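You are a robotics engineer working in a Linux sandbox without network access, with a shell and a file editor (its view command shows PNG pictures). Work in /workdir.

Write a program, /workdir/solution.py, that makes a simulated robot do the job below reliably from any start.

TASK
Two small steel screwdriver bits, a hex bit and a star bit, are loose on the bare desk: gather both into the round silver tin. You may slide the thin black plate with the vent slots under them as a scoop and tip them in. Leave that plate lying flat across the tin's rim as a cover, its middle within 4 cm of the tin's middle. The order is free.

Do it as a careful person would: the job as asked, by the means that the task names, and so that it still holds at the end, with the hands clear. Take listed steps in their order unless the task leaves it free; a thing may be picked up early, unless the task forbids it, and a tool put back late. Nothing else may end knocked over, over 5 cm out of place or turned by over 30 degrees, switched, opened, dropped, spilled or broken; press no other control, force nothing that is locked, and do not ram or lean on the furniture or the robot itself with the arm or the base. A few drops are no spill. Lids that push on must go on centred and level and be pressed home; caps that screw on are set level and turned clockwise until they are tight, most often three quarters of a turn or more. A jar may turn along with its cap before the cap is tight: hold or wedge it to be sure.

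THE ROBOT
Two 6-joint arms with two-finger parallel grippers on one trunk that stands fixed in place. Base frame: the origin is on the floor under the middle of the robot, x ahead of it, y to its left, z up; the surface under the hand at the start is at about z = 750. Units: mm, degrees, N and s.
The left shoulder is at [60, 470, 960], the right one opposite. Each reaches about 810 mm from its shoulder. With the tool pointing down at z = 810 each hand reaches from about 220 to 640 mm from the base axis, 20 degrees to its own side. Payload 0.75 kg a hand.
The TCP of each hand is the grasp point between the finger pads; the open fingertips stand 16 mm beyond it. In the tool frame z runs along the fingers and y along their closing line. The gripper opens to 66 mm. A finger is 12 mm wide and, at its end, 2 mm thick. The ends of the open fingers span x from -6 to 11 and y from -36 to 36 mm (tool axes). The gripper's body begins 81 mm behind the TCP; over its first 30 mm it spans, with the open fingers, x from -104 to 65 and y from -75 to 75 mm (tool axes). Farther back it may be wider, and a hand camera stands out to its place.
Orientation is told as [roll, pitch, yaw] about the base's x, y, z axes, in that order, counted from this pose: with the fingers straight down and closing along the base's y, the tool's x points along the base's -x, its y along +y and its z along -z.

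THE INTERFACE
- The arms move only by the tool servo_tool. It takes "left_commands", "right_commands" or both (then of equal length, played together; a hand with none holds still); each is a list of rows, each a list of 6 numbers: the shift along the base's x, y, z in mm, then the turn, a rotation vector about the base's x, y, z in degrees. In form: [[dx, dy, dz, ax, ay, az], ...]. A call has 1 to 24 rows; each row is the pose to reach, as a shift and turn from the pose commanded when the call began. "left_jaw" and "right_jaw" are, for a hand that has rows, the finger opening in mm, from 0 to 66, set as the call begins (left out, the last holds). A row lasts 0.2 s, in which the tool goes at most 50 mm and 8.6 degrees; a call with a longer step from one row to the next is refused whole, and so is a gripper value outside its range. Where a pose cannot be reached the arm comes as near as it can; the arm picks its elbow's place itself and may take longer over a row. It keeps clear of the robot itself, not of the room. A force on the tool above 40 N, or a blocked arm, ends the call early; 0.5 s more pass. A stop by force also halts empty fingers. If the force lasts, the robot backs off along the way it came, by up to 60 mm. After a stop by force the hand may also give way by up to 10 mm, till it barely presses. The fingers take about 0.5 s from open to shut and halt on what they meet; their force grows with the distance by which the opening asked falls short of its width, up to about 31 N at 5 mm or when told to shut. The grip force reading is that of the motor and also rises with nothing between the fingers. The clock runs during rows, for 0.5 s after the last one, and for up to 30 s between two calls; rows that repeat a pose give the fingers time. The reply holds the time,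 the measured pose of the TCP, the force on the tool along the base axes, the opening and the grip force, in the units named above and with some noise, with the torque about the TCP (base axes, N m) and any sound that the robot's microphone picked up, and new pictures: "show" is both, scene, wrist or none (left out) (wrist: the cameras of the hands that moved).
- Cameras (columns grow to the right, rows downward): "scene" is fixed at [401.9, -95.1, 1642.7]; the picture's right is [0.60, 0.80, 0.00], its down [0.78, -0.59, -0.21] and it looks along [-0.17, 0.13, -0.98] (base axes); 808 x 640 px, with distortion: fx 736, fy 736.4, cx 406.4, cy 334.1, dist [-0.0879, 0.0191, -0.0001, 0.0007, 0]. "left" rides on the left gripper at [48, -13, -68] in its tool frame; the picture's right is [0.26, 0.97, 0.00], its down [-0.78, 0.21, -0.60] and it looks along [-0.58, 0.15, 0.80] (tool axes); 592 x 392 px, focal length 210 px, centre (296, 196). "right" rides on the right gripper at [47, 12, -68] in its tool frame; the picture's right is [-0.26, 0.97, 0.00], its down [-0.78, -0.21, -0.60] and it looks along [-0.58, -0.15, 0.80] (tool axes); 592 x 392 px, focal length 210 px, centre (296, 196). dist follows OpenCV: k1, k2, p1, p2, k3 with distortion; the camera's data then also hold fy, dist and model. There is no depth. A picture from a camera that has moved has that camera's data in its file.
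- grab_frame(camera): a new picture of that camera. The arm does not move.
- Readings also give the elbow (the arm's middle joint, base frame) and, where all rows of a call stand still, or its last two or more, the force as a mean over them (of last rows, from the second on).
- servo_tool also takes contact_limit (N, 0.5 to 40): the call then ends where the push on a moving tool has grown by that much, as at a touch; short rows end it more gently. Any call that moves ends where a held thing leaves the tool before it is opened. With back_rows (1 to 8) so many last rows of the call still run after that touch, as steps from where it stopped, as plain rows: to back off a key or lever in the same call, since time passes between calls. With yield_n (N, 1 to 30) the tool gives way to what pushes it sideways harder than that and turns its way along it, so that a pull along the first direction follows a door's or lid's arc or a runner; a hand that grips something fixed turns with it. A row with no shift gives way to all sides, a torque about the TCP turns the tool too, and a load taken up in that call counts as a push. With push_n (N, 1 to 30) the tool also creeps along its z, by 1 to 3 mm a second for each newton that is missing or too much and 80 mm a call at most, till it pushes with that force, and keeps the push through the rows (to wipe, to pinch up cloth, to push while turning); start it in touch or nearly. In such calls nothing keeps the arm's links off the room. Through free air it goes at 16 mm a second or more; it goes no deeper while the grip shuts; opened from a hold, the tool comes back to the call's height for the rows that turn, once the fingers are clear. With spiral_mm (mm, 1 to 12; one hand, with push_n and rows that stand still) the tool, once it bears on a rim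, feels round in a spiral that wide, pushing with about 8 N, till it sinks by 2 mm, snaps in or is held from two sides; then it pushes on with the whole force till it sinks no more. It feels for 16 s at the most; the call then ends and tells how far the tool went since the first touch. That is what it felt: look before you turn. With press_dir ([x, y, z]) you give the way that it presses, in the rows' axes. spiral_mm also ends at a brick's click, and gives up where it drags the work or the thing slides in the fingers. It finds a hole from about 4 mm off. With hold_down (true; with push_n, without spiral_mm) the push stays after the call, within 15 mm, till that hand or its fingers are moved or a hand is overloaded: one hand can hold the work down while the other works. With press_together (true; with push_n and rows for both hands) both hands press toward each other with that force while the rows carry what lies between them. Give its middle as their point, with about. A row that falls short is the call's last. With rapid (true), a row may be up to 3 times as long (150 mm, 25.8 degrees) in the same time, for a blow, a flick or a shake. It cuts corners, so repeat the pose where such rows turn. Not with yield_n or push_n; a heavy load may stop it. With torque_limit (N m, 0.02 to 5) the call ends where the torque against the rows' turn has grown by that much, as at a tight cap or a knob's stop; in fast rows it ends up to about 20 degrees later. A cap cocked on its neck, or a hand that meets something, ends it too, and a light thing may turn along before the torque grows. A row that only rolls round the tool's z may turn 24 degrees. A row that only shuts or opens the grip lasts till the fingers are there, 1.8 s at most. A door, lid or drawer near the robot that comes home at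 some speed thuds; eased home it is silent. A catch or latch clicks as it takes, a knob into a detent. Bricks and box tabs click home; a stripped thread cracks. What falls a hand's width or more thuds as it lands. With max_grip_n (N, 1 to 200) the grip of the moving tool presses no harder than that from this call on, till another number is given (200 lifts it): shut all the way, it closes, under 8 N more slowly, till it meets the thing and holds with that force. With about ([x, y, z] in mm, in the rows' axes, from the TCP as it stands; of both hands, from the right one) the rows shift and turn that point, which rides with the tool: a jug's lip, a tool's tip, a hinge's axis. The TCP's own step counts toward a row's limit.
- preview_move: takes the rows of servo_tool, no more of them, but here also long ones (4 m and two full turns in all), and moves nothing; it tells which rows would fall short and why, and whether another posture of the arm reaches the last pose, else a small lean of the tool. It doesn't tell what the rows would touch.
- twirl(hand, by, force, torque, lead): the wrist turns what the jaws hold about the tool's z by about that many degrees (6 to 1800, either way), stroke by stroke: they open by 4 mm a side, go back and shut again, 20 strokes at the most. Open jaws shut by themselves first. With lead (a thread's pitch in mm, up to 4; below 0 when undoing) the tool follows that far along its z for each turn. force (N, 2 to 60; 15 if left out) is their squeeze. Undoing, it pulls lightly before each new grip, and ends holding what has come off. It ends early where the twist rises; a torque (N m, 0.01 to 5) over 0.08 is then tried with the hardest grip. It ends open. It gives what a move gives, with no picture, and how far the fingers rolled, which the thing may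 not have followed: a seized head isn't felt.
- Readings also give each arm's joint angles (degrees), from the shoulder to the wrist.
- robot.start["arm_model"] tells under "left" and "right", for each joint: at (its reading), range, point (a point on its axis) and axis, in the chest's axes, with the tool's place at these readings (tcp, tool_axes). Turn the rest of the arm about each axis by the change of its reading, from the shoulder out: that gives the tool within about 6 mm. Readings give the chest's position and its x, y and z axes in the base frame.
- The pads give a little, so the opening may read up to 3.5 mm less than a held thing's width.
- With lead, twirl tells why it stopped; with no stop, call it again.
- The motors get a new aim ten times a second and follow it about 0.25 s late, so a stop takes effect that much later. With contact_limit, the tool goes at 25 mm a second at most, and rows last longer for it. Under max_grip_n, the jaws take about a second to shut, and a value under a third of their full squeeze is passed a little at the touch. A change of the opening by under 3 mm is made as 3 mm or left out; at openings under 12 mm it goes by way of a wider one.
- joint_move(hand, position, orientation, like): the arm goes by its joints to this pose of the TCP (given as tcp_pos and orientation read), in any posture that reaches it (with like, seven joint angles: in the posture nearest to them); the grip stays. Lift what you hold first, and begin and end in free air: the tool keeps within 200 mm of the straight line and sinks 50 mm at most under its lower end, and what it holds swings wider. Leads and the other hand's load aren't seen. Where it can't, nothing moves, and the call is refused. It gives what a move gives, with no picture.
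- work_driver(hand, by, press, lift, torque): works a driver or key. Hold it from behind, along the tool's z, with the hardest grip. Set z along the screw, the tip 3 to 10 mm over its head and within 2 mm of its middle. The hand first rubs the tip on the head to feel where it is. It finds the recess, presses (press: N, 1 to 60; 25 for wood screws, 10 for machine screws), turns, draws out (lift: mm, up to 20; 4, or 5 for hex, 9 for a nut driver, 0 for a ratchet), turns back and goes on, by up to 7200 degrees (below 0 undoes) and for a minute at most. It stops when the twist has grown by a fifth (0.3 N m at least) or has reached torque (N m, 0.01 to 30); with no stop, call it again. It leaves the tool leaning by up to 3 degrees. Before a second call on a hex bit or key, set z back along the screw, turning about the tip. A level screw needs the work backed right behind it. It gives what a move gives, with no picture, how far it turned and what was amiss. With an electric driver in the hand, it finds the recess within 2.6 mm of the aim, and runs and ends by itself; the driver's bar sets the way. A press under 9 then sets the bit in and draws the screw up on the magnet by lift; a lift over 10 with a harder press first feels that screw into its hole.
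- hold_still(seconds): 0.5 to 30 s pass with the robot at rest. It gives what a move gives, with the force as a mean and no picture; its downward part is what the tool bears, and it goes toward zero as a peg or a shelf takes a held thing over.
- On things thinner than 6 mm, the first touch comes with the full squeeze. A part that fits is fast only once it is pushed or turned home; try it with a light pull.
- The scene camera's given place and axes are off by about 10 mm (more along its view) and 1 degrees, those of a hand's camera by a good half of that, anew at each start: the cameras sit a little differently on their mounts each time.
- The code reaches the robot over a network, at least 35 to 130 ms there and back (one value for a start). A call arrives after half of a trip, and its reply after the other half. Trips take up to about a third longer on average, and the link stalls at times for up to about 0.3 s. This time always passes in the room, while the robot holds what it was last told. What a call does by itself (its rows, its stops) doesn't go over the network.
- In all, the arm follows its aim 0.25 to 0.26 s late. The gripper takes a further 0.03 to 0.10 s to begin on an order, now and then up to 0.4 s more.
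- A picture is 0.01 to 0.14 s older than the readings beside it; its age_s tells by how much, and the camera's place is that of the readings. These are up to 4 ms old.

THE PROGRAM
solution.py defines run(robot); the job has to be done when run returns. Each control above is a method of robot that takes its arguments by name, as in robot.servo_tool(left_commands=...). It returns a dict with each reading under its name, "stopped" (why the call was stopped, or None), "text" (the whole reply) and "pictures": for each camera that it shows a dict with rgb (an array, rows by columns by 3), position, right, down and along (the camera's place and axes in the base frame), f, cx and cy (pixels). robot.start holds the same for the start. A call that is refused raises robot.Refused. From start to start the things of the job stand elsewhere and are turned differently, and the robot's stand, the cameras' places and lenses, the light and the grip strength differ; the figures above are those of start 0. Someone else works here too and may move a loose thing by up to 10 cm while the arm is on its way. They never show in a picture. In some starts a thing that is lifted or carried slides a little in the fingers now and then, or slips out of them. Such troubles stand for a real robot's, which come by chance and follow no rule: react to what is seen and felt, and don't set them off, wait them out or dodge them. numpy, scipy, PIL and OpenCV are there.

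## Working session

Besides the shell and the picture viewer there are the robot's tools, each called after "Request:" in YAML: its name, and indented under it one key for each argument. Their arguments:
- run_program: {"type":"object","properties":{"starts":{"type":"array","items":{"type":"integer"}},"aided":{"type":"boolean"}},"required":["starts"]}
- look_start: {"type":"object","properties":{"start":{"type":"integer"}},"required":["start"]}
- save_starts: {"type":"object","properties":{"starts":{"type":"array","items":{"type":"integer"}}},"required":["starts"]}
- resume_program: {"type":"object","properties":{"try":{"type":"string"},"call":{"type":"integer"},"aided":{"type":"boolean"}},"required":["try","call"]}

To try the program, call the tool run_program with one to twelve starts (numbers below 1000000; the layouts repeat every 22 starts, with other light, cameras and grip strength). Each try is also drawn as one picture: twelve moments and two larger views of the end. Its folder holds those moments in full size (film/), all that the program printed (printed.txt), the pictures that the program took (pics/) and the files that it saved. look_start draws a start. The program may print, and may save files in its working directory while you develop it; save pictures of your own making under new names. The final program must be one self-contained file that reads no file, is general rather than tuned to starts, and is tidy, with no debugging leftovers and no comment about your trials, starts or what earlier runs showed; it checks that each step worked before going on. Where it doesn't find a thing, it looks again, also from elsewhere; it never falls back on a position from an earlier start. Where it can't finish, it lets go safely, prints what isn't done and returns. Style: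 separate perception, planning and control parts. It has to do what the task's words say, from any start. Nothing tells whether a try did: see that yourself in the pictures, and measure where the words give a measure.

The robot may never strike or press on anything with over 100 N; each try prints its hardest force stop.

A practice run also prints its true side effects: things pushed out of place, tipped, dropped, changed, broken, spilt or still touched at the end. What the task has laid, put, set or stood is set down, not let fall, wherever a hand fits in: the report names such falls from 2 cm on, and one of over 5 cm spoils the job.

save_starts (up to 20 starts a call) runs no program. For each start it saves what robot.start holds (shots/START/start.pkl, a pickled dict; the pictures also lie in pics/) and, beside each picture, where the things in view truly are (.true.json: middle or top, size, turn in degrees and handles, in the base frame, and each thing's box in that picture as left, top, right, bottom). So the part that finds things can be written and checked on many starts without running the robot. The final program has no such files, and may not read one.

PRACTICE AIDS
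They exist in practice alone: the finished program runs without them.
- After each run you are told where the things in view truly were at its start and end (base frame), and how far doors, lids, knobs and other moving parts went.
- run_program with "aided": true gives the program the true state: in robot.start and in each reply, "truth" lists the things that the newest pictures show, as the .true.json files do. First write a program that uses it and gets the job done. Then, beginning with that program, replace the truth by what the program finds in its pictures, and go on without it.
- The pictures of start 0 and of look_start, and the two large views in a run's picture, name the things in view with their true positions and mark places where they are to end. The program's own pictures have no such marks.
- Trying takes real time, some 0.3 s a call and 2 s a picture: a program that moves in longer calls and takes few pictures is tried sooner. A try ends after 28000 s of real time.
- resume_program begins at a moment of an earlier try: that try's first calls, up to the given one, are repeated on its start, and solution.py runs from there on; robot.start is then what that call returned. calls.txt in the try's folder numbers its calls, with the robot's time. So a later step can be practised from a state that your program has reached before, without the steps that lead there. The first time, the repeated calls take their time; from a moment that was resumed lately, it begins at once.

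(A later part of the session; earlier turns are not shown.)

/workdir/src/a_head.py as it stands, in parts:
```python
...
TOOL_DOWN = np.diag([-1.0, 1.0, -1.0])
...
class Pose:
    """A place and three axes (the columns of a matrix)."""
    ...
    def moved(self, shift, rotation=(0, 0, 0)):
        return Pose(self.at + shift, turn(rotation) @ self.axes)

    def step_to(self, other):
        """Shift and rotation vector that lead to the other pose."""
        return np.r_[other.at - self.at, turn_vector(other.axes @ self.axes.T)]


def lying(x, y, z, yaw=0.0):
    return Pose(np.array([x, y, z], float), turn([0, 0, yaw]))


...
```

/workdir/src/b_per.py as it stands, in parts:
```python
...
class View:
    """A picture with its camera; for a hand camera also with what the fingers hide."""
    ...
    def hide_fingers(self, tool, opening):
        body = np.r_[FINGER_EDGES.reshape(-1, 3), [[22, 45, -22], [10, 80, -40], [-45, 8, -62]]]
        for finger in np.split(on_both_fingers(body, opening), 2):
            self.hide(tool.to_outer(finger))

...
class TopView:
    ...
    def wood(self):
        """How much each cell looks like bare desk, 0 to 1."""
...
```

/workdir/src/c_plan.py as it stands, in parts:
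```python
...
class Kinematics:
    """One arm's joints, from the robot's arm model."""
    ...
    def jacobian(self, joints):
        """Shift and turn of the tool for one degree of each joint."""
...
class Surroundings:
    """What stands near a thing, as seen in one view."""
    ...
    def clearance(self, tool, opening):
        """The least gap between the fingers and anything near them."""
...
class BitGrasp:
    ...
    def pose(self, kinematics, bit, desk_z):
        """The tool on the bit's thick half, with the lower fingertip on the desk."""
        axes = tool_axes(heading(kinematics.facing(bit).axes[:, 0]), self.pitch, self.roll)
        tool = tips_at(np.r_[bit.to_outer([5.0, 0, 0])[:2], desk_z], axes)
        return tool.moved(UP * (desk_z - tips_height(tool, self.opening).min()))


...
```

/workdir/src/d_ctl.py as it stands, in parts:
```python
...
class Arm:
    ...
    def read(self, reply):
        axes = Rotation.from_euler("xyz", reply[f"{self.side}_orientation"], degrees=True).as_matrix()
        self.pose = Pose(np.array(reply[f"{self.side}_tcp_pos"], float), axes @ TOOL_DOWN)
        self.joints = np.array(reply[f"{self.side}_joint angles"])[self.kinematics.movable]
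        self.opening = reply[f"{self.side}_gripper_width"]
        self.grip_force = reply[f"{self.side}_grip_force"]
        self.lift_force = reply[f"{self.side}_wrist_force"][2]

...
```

View /tmp/m.png

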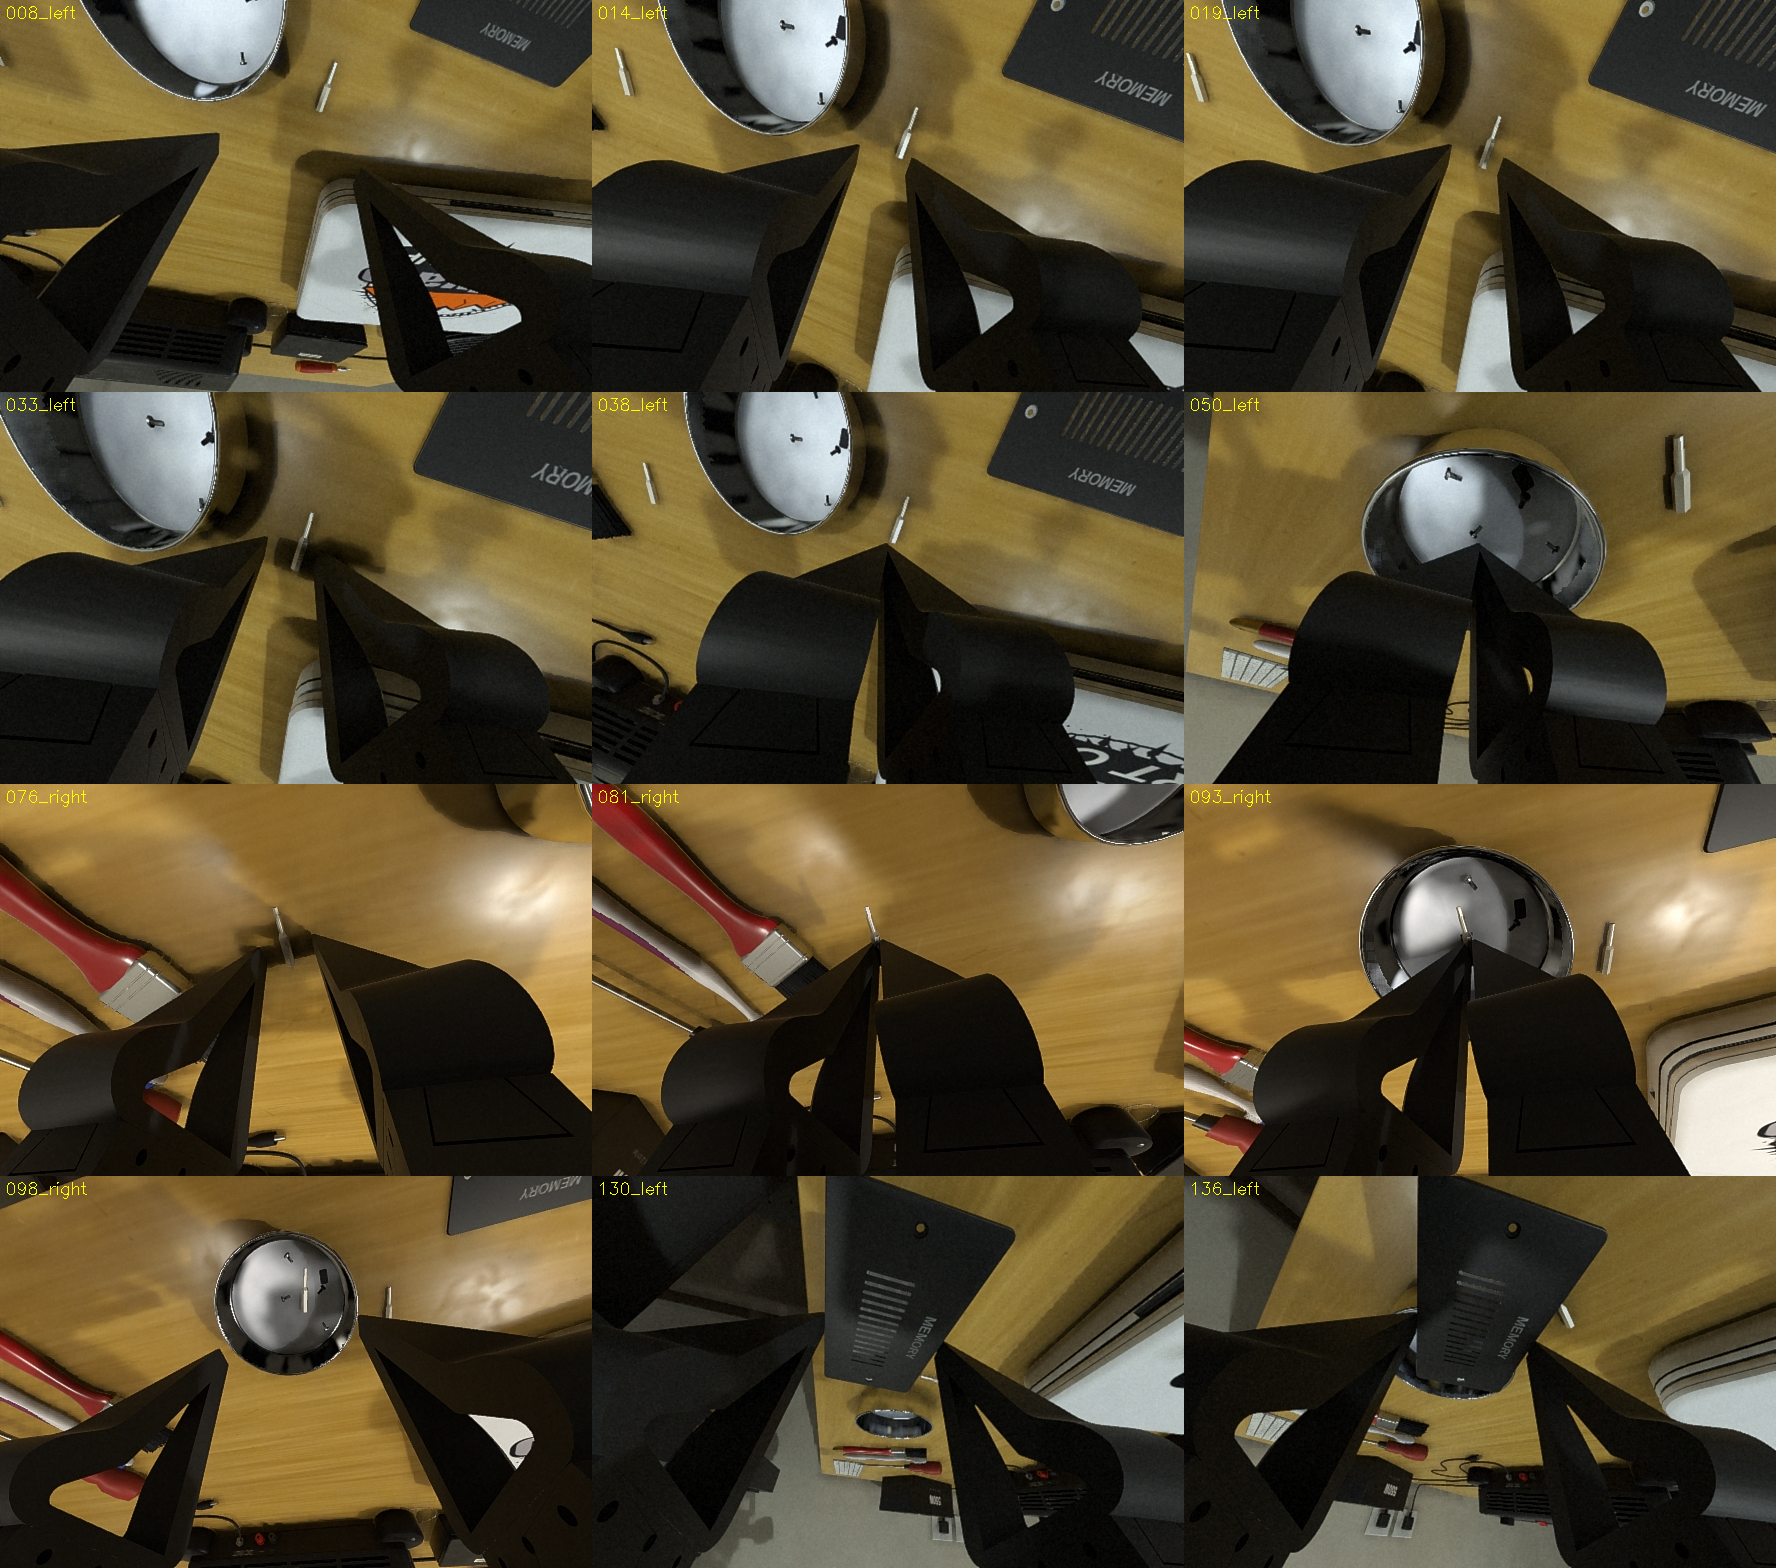

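```bash
cd /workdir && cat dev/lag.py; ls dev; python3 - <<'E'
import pickle
L=pickle.load(open('runs/006_start0/log.pkl','rb'))
print(L[0]['arm_model']['left'])
print(L[4]['text'])
print(L[4].keys())
E
```

```text
import sys; sys.path.insert(0,'dev')
from t1 import *
np.set_printoptions(precision=2,suppress=True,linewidth=200,formatter={'float':lambda x:f'{x:6.2f}'})
st=pickle.load(open('shots/0/start.pkl','rb'));m=st['arm_model']['left']
def jac(q):
    T=Pose(np.zeros(3),np.eye(3));ax=[];pt=[]
    for j in [0,1,3,4,5,6]:
        a=np.array(m['axis'][j]);p=np.array(m['point'][j]);ax.append(T.axes@a);pt.append(T.to_outer(p))
        R=turn(a*(q[j]-m['at'][j]));T=T@Pose(p-R@p,R)
    tcp=T.to_outer(m['tcp'])
    return np.array([np.r_[np.radians(np.cross(a,tcp-p)),a] for a,p in zip(ax,pt)]).T,tcp+[0,0,960]
L=pickle.load(open(sys.argv[1]+'/log.pkl','rb'));q0=np.array(st['left_joint angles'])
for i,o in enumerate(L[:int(sys.argv[2])]):
    if o['tag']=='look':continue
    q=np.array(o['left_joint angles']);J,tcp=jac(q);P=toolpose(o,'left')
    lag=np.linalg.solve(J,P.step_to(Pose(o['cp'],o['cR'])))
    print(f"{i:2d} {o['tag']:5s}",'dq',np.delete(q-q0,2),'lag',lag);q0=q
an.py
e1.py
e2.py
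e3.py
fing.py
finger.npy
lag.py
pp.py
rec.py
t1.py
t2.py
xlib.py
{'at': [42.95, 17.19, 0.0, 80.22, 0.11, 83.39, 42.89], 'range': [[-175.0, 175.0], [-104.0, 70.0], [0.0, 0.0], [2.0, 178.0], [-175.0, 175.0], [-105.0, 126.0], [-175.0, 175.0]], 'point': [[60.0, 470.0, -48.0], [60.0, 470.0, 0.0], [60.0, 470.0, 0.0], [166.5, 370.8, 269.0], [311.7, 235.7, 243.2], [384.3, 168.2, 230.4], [383.1, 169.0, 125.6]], 'axis': [[0.0, 0.0, -1.0], [0.6813, 0.732, 0.0], [0.0, 0.0, 0.0], [0.6813, 0.732, 0.0], [-0.7259, 0.6756, 0.1288], [0.6811, 0.7322, -0.0019], [0.0114, -0.008, 0.9999]], 'slides': [False, False, False, False, False, False, False], 'tcp': [382.1, 169.8, 30.6], 'tool_axes': [[-0.9999, -0.0001, 0.0106], [0.0, 1.0, 0.008], [-0.0106, 0.008, -0.9999]]}
time: 14.7
left_tcp_pos: [437.4, 38.9, 846.4]
left_orientation: [1.3, -4.5, 0.5]
left_wrist_force: [-18.9, 25.1, -1.8]
left_ft_torque: [-0.36, -0.19, -0.05]
left_gripper_width: 66.0
left_grip_force: 0.1
left_joint angles: [50.3, 51.3, 0.0, 49.3, -4.4, 77.6, 51.7]
left_elbow: [233.0, 261.0, 1101.1]
right_tcp_pos: [227.4, -391.3, 1025.8]
right_orientation: [0.7, -0.1, 0.0]
right_wrist_force: [7.0, 4.7, 1.8]
right_ft_torque: [-0.02, -0.21, -0.01]
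right_gripper_width: 66.0
right_grip_force: 0.0
right_joint angles: [24.5, -33.5, 0.0, 126.8, 0.6, 86.3, 24.5]
right_elbow: [-45.1, -517.9, 1243.1]
left joints allow a turn about the tool's z of: [220.0, -120.0]
chest position: [-0.1, 0.1, 960.0]
chest axes: [[1.0, 0.0, 0.0], [0.0, 1.0, 0.0], [0.0, 0.0, 1.0]]
dict_keys(['stopped', 'text', 'time', 'left_tcp_pos', 'left_orientation', 'left_wrist_force', 'left_ft_torque', 'left_gripper_width', 'left_grip_force', 'left_joint angles', 'left_elbow', 'right_tcp_pos', 'right_orientation', 'right_wrist_force', 'right_ft_torque', 'right_gripper_width', 'right_grip_force', 'right_joint angles', 'right_elbow', "left joints allow a turn about the tool's z of", 'chest position', 'chest axes', 'pictures', 'n', 'kind', 'args', 'err'])
```

```bash
cd /workdir && cat > dev/lag2.py <<'E'
import sys,pickle; sys.path.insert(0,'/workdir')
import numpy as np
src=''.join(open(f'/workdir/src/{n}.py').read() for n in ('a_head','b_per','c_plan'))
exec(src)
np.set_printoptions(precision=2,suppress=True,linewidth=200,formatter={'float':lambda x:f'{x:5.2f}'})
def tp(o,s):
    return Pose(np.array(o[f'{s}_tcp_pos'],float),Rotation.from_euler('xyz',o[f'{s}_orientation'],degrees=True).as_matrix()@TOOL_DOWN)
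def table(run,s):
    L=pickle.load(open(run+'/log.pkl','rb'));st=L[0]
    kin=Kinematics(st['arm_model'][s],Pose(np.array(st['chest position']),np.array(st['chest axes']).T))
    C=tp(st,s);q0=np.array(st[s+'_joint angles'])[kin.movable];out=[]
    for o in L[1:]:
        if o['kind']!='servo_tool' or s+'_commands' not in o['args']:continue
        r=np.array(o['args'][s+'_commands'][-1]);C=C.moved(r[:3],r[3:])
        q=np.array(o[s+'_joint angles'])[kin.movable];P=tp(o,s);J=kin.jacobian(q)
        e=P.step_to(C);lag=np.linalg.solve(J,e)
        out.append(dict(n=o['n'],q=q,dq=q-q0,lag=lag,e=e,P=P,F=o[s+'_wrist_force'],stopped=o['stopped'],J=J));q0=q
    return out
if __name__=='__main__':
    for r in table(sys.argv[1],sys.argv[2]):
        print(f"{r['n']:3d}",'dq',r['dq'],'lag',r['lag'],'e',r['e'][:3])
E
python3 dev/lag2.py runs/006_start0 left | head -75
```

```text
  1 dq [-18.00 -50.40 46.10  0.00  2.90 -18.30] lag [ 0.08 -0.23  1.48 -0.32 -0.72  0.20] e [-2.67  2.19 -7.02]
  4 dq [25.40 84.50 -77.00 -4.50 -8.70 27.10] lag [ 0.20  1.32 -2.60 -0.00  1.45  0.19] e [ 1.02 -4.26  0.31]
  5 dq [ 0.20  1.50  1.90 -0.40 -5.70  0.40] lag [ 0.16  1.17 -1.32 -0.01  0.81  0.06] e [-0.75 -1.50 -5.04]
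  7 dq [-5.90 -3.30 15.30 20.10 -13.80 -14.10] lag [-0.24 -1.60 -0.82  0.20  0.77 -0.37] e [ 6.10 -3.99 19.71]
  8 dq [-0.20 -0.40 -0.20 -0.60  0.90 -0.50] lag [-0.24 -1.68 -1.70 -0.07  1.04 -0.17] e [ 9.43 -6.31 24.75]
  9 dq [ 0.00 -0.10 -0.30  0.20 -0.30  0.50] lag [-0.18 -1.60 -1.50  0.26  0.56 -0.01] e [ 8.69 -7.40 23.49]
 10 dq [-0.10  0.00  0.90  0.40 -1.00 -0.40] lag [-0.04 -0.01 -1.50 -0.09  1.32 -0.20] e [ 2.85 -2.80  7.35]
 12 dq [ 0.20  0.00  2.60  0.00 -2.30 -0.70] lag [ 0.15  0.38 -2.00 -0.14  1.47  0.11] e [ 2.48 -5.08  5.83]
 13 dq [ 0.20  0.00 -0.90  0.00  0.90  0.50] lag [ 0.05  0.66 -2.38  0.02  1.44  0.15] e [ 3.93 -5.66  5.20]
 14 dq [ 0.00  0.00 -0.40  0.20  0.00 -0.10] lag [-0.21  0.89 -2.25 -0.01  1.26 -0.05] e [ 5.26 -3.25  2.37]
 15 dq [-0.10  0.00  0.30 -0.10 -0.10  0.00] lag [-0.14  1.10 -1.78 -0.29  1.19  0.15] e [ 3.04 -0.88 -2.20]
 17 dq [ 0.00  0.50 -0.70  0.30  0.80 -2.00] lag [ 0.01  1.16 -2.35  0.13  1.39 -0.33] e [ 2.85 -4.50  0.32]
 18 dq [ 0.00  0.20  0.00 -0.10 -0.10 -0.20] lag [ 0.11  1.08 -1.92 -0.39  0.77  0.04] e [ 3.14 -3.61 -1.33]
 19 dq [ 0.00  0.10 -0.10 -0.30 -0.50  0.10] lag [ 0.14  1.23 -2.36 -0.16  1.09  0.38] e [ 3.10 -5.16 -0.44]
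 20 dq [ 0.10  0.10  0.00  0.30  0.00  0.40] lag [ 0.13  1.30 -2.12  0.10  1.59  0.10] e [ 0.12 -3.48 -2.36]
 21 dq [ 0.00  0.10  0.40  0.00  0.10 -0.20] lag [ 0.04  1.29 -1.81 -0.11  1.45 -0.43] e [ 0.39 -1.50 -3.88]
 22 dq [-0.10  0.30 -0.10  0.30 -0.40 -0.90] lag [-0.15  1.27 -2.51 -0.21  0.94  0.16] e [ 6.28 -4.01 -0.21]
 23 dq [ 0.00  0.40 -0.50 -0.30 -0.10  0.40] lag [-0.09  1.17 -2.27 -0.27  0.87  0.35] e [ 5.32 -3.60 -0.48]
 24 dq [ 0.00  0.20  0.00  0.30 -0.20  0.10] lag [ 0.08  1.17 -1.38 -0.02  0.82  0.43] e [ 0.12 -1.73 -4.68]
 25 dq [ 0.00  0.00  0.30  0.00 -0.30  0.00] lag [ 0.12  1.26 -1.45 -0.51  0.96  0.39] e [ 0.26 -0.70 -5.65]
 26 dq [ 0.00  0.10 -0.20  0.00  0.30 -0.10] lag [ 0.16  1.37 -2.08 -0.63  0.63  0.09] e [ 3.49 -3.64 -3.53]
 27 dq [ 0.10 -0.20  0.40 -0.30 -0.60  0.20] lag [ 0.09  1.65 -1.64 -0.50  0.96 -0.07] e [ 0.36 -0.36 -8.45]
 29 dq [-0.10  0.20  0.10 -0.20 -0.10 -0.40] lag [ 0.15  1.34 -1.65 -0.25  1.07  0.32] e [-0.04 -1.86 -5.25]
 30 dq [ 0.10 -3.00 -0.70 -0.90  4.40  2.20] lag [ 0.13 -1.41 -1.91 -0.15  1.04 -0.08] e [ 7.00 -8.72 22.99]
 31 dq [ 0.00 -0.60  0.00  0.30 -0.20 -0.70] lag [ 0.03 -1.56 -1.25  0.07  0.40 -0.26] e [ 6.56 -7.50 21.54]
 33 dq [ 3.80  2.10 -6.20 -5.10  0.80 -12.10] lag [ 0.25  1.07 -2.03 -0.38  0.96  0.17] e [ 1.61 -4.41 -0.38]
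 34 dq [ 3.60  3.50 -5.60 -4.60 -0.50 -11.70] lag [ 0.35  1.04 -2.08 -0.99  0.82  0.47] e [ 2.26 -4.21  0.07]
 35 dq [ 3.20  3.00 -5.60 -4.60 -0.60 -13.10] lag [ 0.53  0.92 -1.90 -1.25  0.60  0.82] e [ 0.96 -4.93  0.74]
 37 dq [ 1.30 -4.10  9.00 -1.00 -4.10  2.30] lag [ 0.50 -1.68 -0.82 -1.20  0.29  1.09] e [ 2.95 -7.76 22.14]
 38 dq [ 0.00 -0.50  0.10  0.30 -0.20 -0.30] lag [ 0.32 -1.66 -1.37 -0.96  0.38  0.74] e [ 5.14 -9.04 25.05]
 40 dq [ 0.00  2.00  0.70 -0.10 -3.00 -0.20] lag [ 0.41  0.94 -1.23 -1.47 -0.19  0.99] e [ 2.16 -3.83 -2.68]
 41 dq [ 0.00  0.80 -0.10  0.00 -1.00  0.10] lag [ 0.54  1.06 -1.90 -1.63  0.65  1.57] e [ 1.51 -4.68 -0.99]
 43 dq [ 0.20  0.40 -0.40 -0.40  0.20  0.40] lag [ 0.36  0.66 -1.33 -1.06  0.28  1.02] e [ 1.51 -3.98  0.31]
 44 dq [ 0.00 -4.20 -1.60  0.20  6.10 -0.40] lag [ 0.38 -1.83 -1.50 -1.13  0.66  1.01] e [ 4.74 -8.63 27.63]
 45 dq [ 0.00 -0.60  0.00  0.00  0.70  0.00] lag [ 0.36 -1.86 -0.82 -1.30  0.40  1.27] e [ 3.91 -5.91 24.08]
 46 dq [ 0.00  0.00  0.00 -0.20  0.00  0.40] lag [ 0.39 -1.80 -0.79 -1.22  0.41  0.96] e [ 3.31 -5.91 23.28]
 48 dq [ 0.00 -0.60 -1.00 -0.20  1.60  0.10] lag [ 0.36 -1.95 -1.34 -0.82  0.50  0.65] e [ 3.83 -8.22 28.09]
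 49 dq [-6.10 -44.70 50.50 -1.50  0.50 22.60] lag [ 0.01 -0.85  0.48 -0.68 -0.18  0.68] e [ 0.39  2.56  3.37]
 50 dq [-25.40 -37.90 19.40  2.20 25.70  0.50] lag [ 0.25  0.20  1.13 -0.34 -0.52  0.29] e [-1.85  1.28 -6.59]
 86 dq [17.80 57.40 -26.50 20.90 -40.20 -84.90] lag [ 0.66  0.51 -0.18 -1.04 -1.82  0.96] e [ 2.84 -4.56 -3.01]
 87 dq [ 0.10  3.00  1.90  2.40 -6.20 -2.80] lag [ 0.75  0.74  0.46 -1.18 -2.01  0.85] e [-0.69 -1.52 -8.01]
 89 dq [ 1.10  1.40  6.90  1.00 -8.20 -5.00] lag [ 0.75  0.79  0.75 -0.90 -2.45  0.96] e [-1.62 -0.39 -8.52]
 90 dq [ 0.00  0.10  0.00  1.00 -0.20 -0.80] lag [ 0.72  0.73  0.65 -1.59 -2.49  1.69] e [-0.13  0.32 -8.03]
 91 dq [ 0.00  0.00  0.10 -0.70 -0.50  0.70] lag [ 0.68 -1.18 -0.20 -1.82 -2.02  1.92] e [ 7.28 -6.97 10.36]
 92 dq [ 0.00  0.00 -0.10  0.00  0.00  0.00] lag [ 0.72 -1.23 -0.23 -1.94 -1.44  2.08] e [ 5.55 -6.47 10.53]
 94 dq [ 0.50  1.80  0.30  0.90 -1.50 -1.00] lag [ 0.79  0.76  0.38 -0.92 -2.12  1.07] e [-1.12 -1.72 -6.87]
 95 dq [ 0.00  0.10 -0.20  0.80  0.10 -0.90] lag [ 0.75  0.79 -0.33 -1.23 -2.01  1.42] e [ 2.58 -4.42 -4.32]
 97 dq [ 0.10  0.10  0.00  0.10 -0.10  0.00] lag [ 0.77  0.91 -0.33 -1.52 -2.28  1.73] e [ 3.23 -4.16 -5.23]
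 98 dq [ 0.00  0.20 -0.10  0.10 -0.10  0.00] lag [ 0.71  0.83 -0.22 -1.51 -2.32  1.76] e [ 3.33 -3.47 -5.10]
 99 dq [ 0.00  0.10  0.20  0.20 -0.50 -0.40] lag [ 0.68  0.98  0.43 -1.14 -2.27  1.50] e [-0.59 -0.11 -8.79]
100 dq [ 0.00  0.30  0.00 -0.20 -0.30  0.60] lag [ 0.69  0.93 -0.38 -0.96 -2.13  1.33] e [ 3.03 -4.54 -5.00]
101 dq [ 0.00  0.10  0.00  0.90  0.00 -1.20] lag [ 0.64  1.12 -0.40 -1.36 -2.33  1.73] e [ 3.90 -3.53 -6.49]
102 dq [-0.10  0.00  0.00  0.00  0.00  0.10] lag [ 0.77  1.29 -0.43 -1.82 -2.30  2.04] e [ 3.04 -3.24 -7.92]
103 dq [ 0.20  0.00 -0.10 -0.80  0.00  1.30] lag [ 0.73  1.45 -0.35 -1.47 -2.25  1.13] e [ 2.10 -2.75 -9.37]
105 dq [ 0.00  0.10 -0.10  0.20  0.30 -0.50] lag [ 0.61  1.40 -0.21 -1.52 -2.51  1.41] e [ 3.10 -1.75 -9.47]
107 dq [ 0.00 -4.40 -0.30 -4.20  4.90  4.60] lag [ 0.58 -1.43 -0.34 -1.74 -1.55  2.00] e [ 7.42 -7.06 12.63]
108 dq [ 0.00 -0.80 -0.30  0.30  0.60  0.40] lag [ 0.54 -1.43 -0.08 -1.18 -1.99  1.62] e [ 7.11 -6.91 12.03]
110 dq [ 5.90  6.00 -11.00 -12.60 -0.80 34.60] lag [ 0.55  0.99 -1.22 -1.79 -0.09  1.83] e [ 2.05 -4.90 -2.81]
111 dq [ 4.60  8.50 -15.50 -10.40  5.70 30.70] lag [ 0.55  0.99 -1.68 -1.66  0.65  1.69] e [ 1.59 -5.44 -0.98]
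112 dq [ 0.00 -0.10  0.00  1.40  0.20 -1.30] lag [ 0.43 -1.25 -0.68 -1.91  0.16  2.02] e [ 3.95 -5.82 15.71]
113 dq [ 0.00  0.00  0.00 -0.80 -0.20  1.00] lag [ 0.30 -1.49 -0.61 -1.77 -0.04  1.90] e [ 5.27 -6.06 18.03]
114 dq [ 0.00  0.00  0.00  0.00  0.00  0.10] lag [ 0.27 -1.70 -0.53 -1.28  0.03  1.24] e [ 4.58 -6.37 19.55]
```

```bash
cd /workdir && cat > dev/lib.py <<'E'
import sys,pickle,glob,json,os,time
import numpy as np
exec(''.join(open(f'/workdir/src/{n}.py').read() for n in ('a_head','b_per','c_plan','d_ctl')))
np.set_printoptions(precision=1,suppress=True,linewidth=200)
def load(run):
    run=glob.glob(f'/workdir/runs/{run}*')[0] if not os.path.isdir(str(run)) else run
    return {o['n']:o for o in pickle.load(open(run+'/log.pkl','rb'))}
def view_of(o):
    if 'cam' not in o: return View(o['pictures']['scene'])
    v=View(o['pictures'][o['side']],Pose(*o['cam'])); v.hide_fingers(Pose(*o['tool']),o['opening']); return v
def kin_of(L,s):
    st=L[0];return Kinematics(st['arm_model'][s],Pose(np.array(st['chest position']),np.array(st['chest axes']).T))
def u8(a,sc=1):
    a=np.asarray(a,np.float32)
    if a.ndim==2:a=np.dstack([a*255]*3)
    a=a.clip(0,255).astype(np.uint8)[...,::-1].copy()
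    return cv2.resize(a,None,fx=sc,fy=sc,interpolation=cv2.INTER_CUBIC if sc>1 else cv2.INTER_AREA) if sc!=1 else a
def sheet(ims,cols,labels=None,path='/tmp/m.png'):
    h=max(i.shape[0] for i in ims);w=max(i.shape[1] for i in ims);out=[]
    for k,i in enumerate(ims):
        c=np.zeros((h+2,w+2,3),np.uint8);c[:i.shape[0],:i.shape[1]]=i
        if labels:cv2.putText(c,str(labels[k]),(3,14),0,0.45,(0,255,255),1)
        out.append(c)
    while len(out)%cols:out.append(out[0]*0)
    cv2.imwrite(path,np.vstack([np.hstack(out[i:i+cols]) for i in range(0,len(out),cols)]))
E
cat > /tmp/a.py <<'E'
exec(open('/workdir/dev/lib.py').read())
L=load('006');v=view_of(L[6]);bit=lying(420.2,42.5,752);tin=lying(396.6,-30.3,770)
s=Surroundings(v,bit,(28,4),tin);k=kin_of(L,'left')
for roll in (0,7,-7,-14):
    print(roll,[round(s.clearance(BitGrasp(4,roll,o).pose(k,bit,750),o),1) for o in (24,18,13)])
sheet([u8(s.top.rgb*s.top.seen[...,None],3),u8(s.top.wood(),3),u8(s.free/30,3)],3)
E
python3 /tmp/a.py
```

```text
0 [np.float32(-1.0), np.float32(-1.0), np.float32(1.4)]
7 [np.float32(-1.0), np.float32(-1.0), np.float32(-1.0)]
-7 [np.float32(1.3), np.float32(4.1), np.float32(6.5)]
-14 [np.float32(5.9), np.float32(8.7), np.float32(11.0)]
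```

View /tmp/m.png

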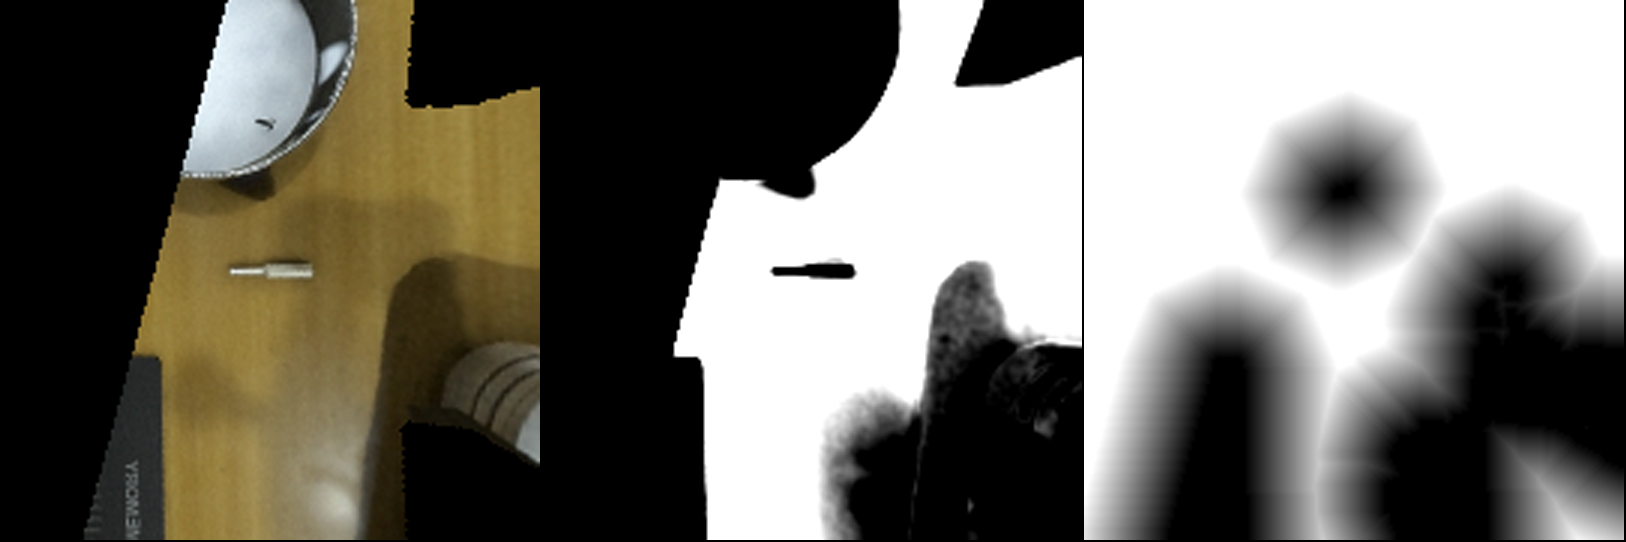

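```bash
cd /workdir && cat lst.py | head -20; python3 - <<'E'
import json,numpy as np
j=json.load(open('/workdir/shots/0/pics/'+sorted(__import__('os').listdir('/workdir/shots/0/pics'))[-1]))
print(str(j)[:1500])
E
python3 lst.py | head -24
```

```text
import json,pickle,glob
for s in range(40):
    T={}
    for c in ['scene','left','right']:
        for t in json.load(open(f'shots/{s}/pics/000_{c}.true.json'))['things']:
            T.setdefault(t['name'],dict(t,seen=''))['seen']+=c[0]
    st=pickle.load(open(f'shots/{s}/start.pkl','rb'))
    print(s,'L',st['left_tcp_pos'],'R',st['right_tcp_pos'],'cam',st['pictures']['scene']['position'], st['chest position'])
    for n in ['hex bit','star bit','screw tin','memory cover']:
        t=T.get(n)
        print('    ',n,t and (t['centre'],t['size'],t['yaw'],t['tilt'],t['foot_top_z'],t['seen']))
    print('     others',[ (n,T[n]['centre'][:2]) for n in T if n not in ['hex bit','star bit','screw tin','memory cover'] and 'button' not in n and 'cover' not in n and 'lid' not in n])
{'time_s': 0.0, 'things': [{'name': 'hex bit', 'centre': [446.0, -140.0, 752.0], 'size': [4.0, 4.0, 28.0], 'yaw': -90.0, 'tilt': 90, 'foot_top_z': [750.0, 754.0], 'box': [390, 554, 406, 575]}, {'name': 'screw tin', 'centre': [394.0, -24.0, 764.0], 'size': [86.0, 86.0, 27.0], 'yaw': 93.0, 'tilt': 0, 'foot_top_z': [750.0, 777.0], 'box': [413, 431, 486, 505]}, {'name': 'star bit', 'centre': [416.0, 50.0, 752.0], 'size': [4.0, 4.0, 28.0], 'yaw': -90.0, 'tilt': 90, 'foot_top_z': [750.0, 754.0], 'box': [499, 437, 516, 456]}, {'name': 'memory cover', 'centre': [350.0, 130.0, 751.0], 'size': [100.0, 54.0, 2.0], 'yaw': -90.0, 'tilt': 0, 'foot_top_z': [750.0, 752.0], 'box': [479, 325, 567, 405]}, {'name': 'stickered netbook right touchpad button', 'centre': [459.0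, 181.0, 775.0], 'handles': [[459.0, 181.0, 776.0]], 'moves': 'slides', 'axis': [0.0, 0.0, -1.0], 'now': -0.0, 'shut_open': [0.0, 1.0]}, {'name': 'stickered netbook left touchpad button', 'centre': [452.0, 221.0, 775.0], 'handles': [[452.0, 221.0, 776.0]], 'moves': 'slides', 'axis': [0.0, 0.0, -1.0], 'now': -0.0, 'shut_open': [0.0, 1.0]}, {'name': 'stickered netbook lid', 'centre': [548.0, 218.0, 782.0], 'handles': [[450.0, 200.0, 782.0]], 'moves': 'turns', 'axis': [-0.18, 0.98, 0.0], 'pivot': [641.0, 234.0, 782.0], 'now': -0.0, 'shut_open': [0.0, 115.0], 'box': [560, 328, 814, 586]}, {'name': 'stickered netbook top cover', 'centre': [543.0, 217.0, 765.0], 'size': [266.0, 190.0, 21.0], 'yaw': -80.0, 'tilt': 0, 'foot_top_z': [7
0 L [382.1, 169.7, 990.5] R [320.1, -151.2, 1046.1] cam [ 401.9  -95.1 1642.7] [-0.1, 0.1, 960.0]
     hex bit ([446.0, -140.0, 752.0], [4.0, 4.0, 28.0], -90.0, 90, [750.0, 754.0], 'slr')
     star bit ([416.0, 50.0, 752.0], [4.0, 4.0, 28.0], -90.0, 90, [750.0, 754.0], 'slr')
     screw tin ([394.0, -24.0, 764.0], [86.0, 86.0, 27.0], 93.0, 0, [750.0, 777.0], 'slr')
     memory cover ([350.0, 130.0, 751.0], [100.0, 54.0, 2.0], -90.0, 0, [750.0, 752.0], 'slr')
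     others [('stickered netbook', [555.0, 219.0]), ('rubber pad', [381.0, 4.0]), ('dusting brush', [418.0, -231.0]), ('toothbrush', [442.0, -283.0])]
1 L [330.0, 127.8, 999.4] R [332.7, -120.7, 1044.6] cam [ 534.   168.9 1601.5] [-0.1, 0.1, 960.0]
     hex bit ([446.0, -140.0, 752.0], [4.0, 4.0, 28.0], -90.0, 90, [750.0, 754.0], 'slr')
     star bit ([416.0, 50.0, 752.0], [4.0, 4.0, 28.0], -90.0, 90, [750.0, 754.0], 'slr')
     screw tin ([391.0, -50.0, 764.0], [86.0, 86.0, 27.0], 45.0, 0, [750.0, 777.0], 'slr')
     memory cover ([350.0, 130.0, 751.0], [100.0, 54.0, 2.0], -90.0, 0, [750.0, 752.0], 'slr')
     others [('rubber pad', [403.0, -22.0]), ('dusting brush', [418.0, -231.0]), ('stickered netbook', [555.0, 219.0]), ('toothbrush', [442.0, -283.0]), ('long flat screwdriver', [484.0, -316.0])]
2 L [367.0, 200.9, 998.7] R [321.5, -147.8, 1043.7] cam [  46.5   -2.  1592.1] [0.0, -0.0, 959.9]
     hex bit ([496.0, -90.0, 752.0], [4.0, 4.0, 28.0], -90.0, 90, [750.0, 754.0], 'slr')
     star bit ([466.0, 100.0, 752.0], [4.0, 4.0, 28.0], -90.0, 90, [750.0, 754.0], 'slr')
     screw tin ([395.0, -37.0, 764.0], [86.0, 86.0, 27.0], -34.0, 0, [750.0, 777.0], 'slr')
     memory cover ([400.0, 180.0, 751.0], [100.0, 54.0, 2.0], -90.0, 0, [750.0, 752.0], 'slr')
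     others [('rubber pad', [425.0, -43.0]), ('dusting brush', [468.0, -181.0]), ('stickered netbook', [605.0, 269.0]), ('toothbrush', [492.0, -233.0]), ('plain netbook', [420.0, 502.0])]
3 L [331.7, 123.8, 997.6] R [317.2, -158.2, 1086.3] cam [  28.5   11.9 1620.9] [0.2, -0.0, 960.0]
     hex bit ([446.0, -140.0, 752.0], [4.0, 4.0, 28.0], -90.0, 90, [750.0, 754.0], 'slr')
     star bit ([416.0, 50.0, 752.0], [4.0, 4.0, 28.0], -90.0, 90, [750.0, 754.0], 'slr')
     screw tin ([338.0, -22.0, 764.0], [86.0, 86.0, 27.0], 91.0, 0, [750.0, 777.0], 'slr')
     memory cover ([350.0, 130.0, 751.0], [100.0, 54.0, 2.0], -90.0, 0, [750.0, 752.0], 'slr')
     others [('rubber pad', [326.0, 6.0]), ('stickered netbook', [555.0, 219.0]), ('dusting brush', [418.0, -231.0]), ('toothbrush', [442.0, -283.0]), ('plain netbook', [370.0, 452.0])]Traceback (most recent call last):
  File "/workdir/lst.py", line 11, in <module>
    print('    ',n,t and (t['centre'],t['size'],t['yaw'],t['tilt'],t['foot_top_z'],t['seen']))
    ~~~~~^^^^^^^^^^^^^^^^^^^^^^^^^^^^^^^^^^^^^^^^^^^^^^^^^^^^^^^^^^^^^^^^^^^^^^^^^^^^^^^^^^^^^
BrokenPipeError: [Errno 32] Broken pipe
```

```bash
cd /workdir && cat >> dev/lib.py <<'E'
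def truth(s):
    T={}
    for c in ['scene','left','right']:
        for t in json.load(open(f'/workdir/shots/{s}/pics/000_{c}.true.json'))['things']: T.setdefault(t['name'],t)
    return {k:np.array(T[n]['centre']) if n in T else None for k,n in dict(hex='hex bit',star='star bit',tin='screw tin',plate='memory cover').items()}
E
cat > /tmp/a.py <<'E'
exec(open('/workdir/dev/lib.py').read())
for s in range(22):
    T=truth(s);t=T['tin']
    f=lambda k:(t-T[k])[:2] if T[k] is not None else np.zeros(2)
    print(s,'tin',t[:2],'hex',f('hex'),round(np.linalg.norm(f('hex'))-43),'star',f('star'),round(np.linalg.norm(f('star'))-43),'plate',T['plate'][:2],f('plate'))
E
python3 /tmp/a.py
```

```text
0 tin [394. -24.] hex [-52. 116.] 84 star [-22. -74.] 34 plate [350. 130.] [  44. -154.]
1 tin [391. -50.] hex [-55.  90.] 62 star [ -25. -100.] 60 plate [350. 130.] [  41. -180.]
2 tin [395. -37.] hex [-101.   53.] 71 star [ -71. -137.] 111 plate [400. 180.] [  -5. -217.]
3 tin [338. -22.] hex [-108.  118.] 117 star [-78. -72.] 63 plate [350. 130.] [ -12. -152.]
4 tin [429.  39.] hex [-67.  79.] 61 star [ -37. -111.] 74 plate [400. 230.] [  29. -191.]
5 tin [377. -37.] hex [-69. 103.] 81 star [-39. -87.] 52 plate [350. 130.] [  27. -167.]
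6 tin [364. -46.] hex [-82.  44.] 50 star [ -52. -146.] 112 plate [350. 180.] [  14. -226.]
7 tin [341. -27.] hex [-105.  113.] 111 star [-75. -77.] 64 plate [350. 130.] [  -9. -157.]
8 tin [425. -61.] hex [-21.  79.] 39 star [   9. -111.] 68 plate [350. 130.] [  75. -191.]
9 tin [333.  81.] hex [-113.  171.] 162 star [-83. -19.] 42 plate [350. 180.] [-17. -99.]
10 tin [385. -16.] hex [-61. 124.] 95 star [-31. -66.] 30 plate [350. 130.] [  35. -146.]
11 tin [407. -19.] hex [-39. 121.] 84 star [ -9. -69.] 27 plate [350. 130.] [  57. -149.]
12 tin [398. -23.] hex [-48. 117.] 83 star [-18. -73.] 32 plate [350. 130.] [  48. -153.]
13 tin [ 338. -111.] hex [-108.   29.] 69 star [ -78. -161.] 136 plate [350. 130.] [ -12. -241.]
14 tin [392. -41.] hex [-104.   49.] 72 star [ -74. -141.] 116 plate [400. 180.] [  -8. -221.]
15 tin [433. -36.] hex [-13. 104.] 62 star [ 17. -86.] 45 plate [350. 130.] [  83. -166.]
16 tin [445. -21.] hex [-51. 119.] 86 star [-21. -71.] 31 plate [400. 130.] [  45. -151.]
17 tin [420.  15.] hex [-76. 105.] 87 star [-46. -85.] 54 plate [400. 180.] [  20. -165.]
18 tin [396. -42.] hex [-100.   98.] 97 star [-70. -92.] 73 plate [400. 130.] [  -4. -172.]
19 tin [389. -24.] hex [-57. 116.] 86 star [-27. -74.] 36 plate [350. 130.] [  39. -154.]
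20 tin [384. -70.] hex [-62. 120.] 92 star [-32. -70.] 34 plate [350.  80.] [  34. -150.]
21 tin [400. -13.] hex [-46. 127.] 92 star [-16. -63.] 22 plate [350. 130.] [  50. -143.]
```

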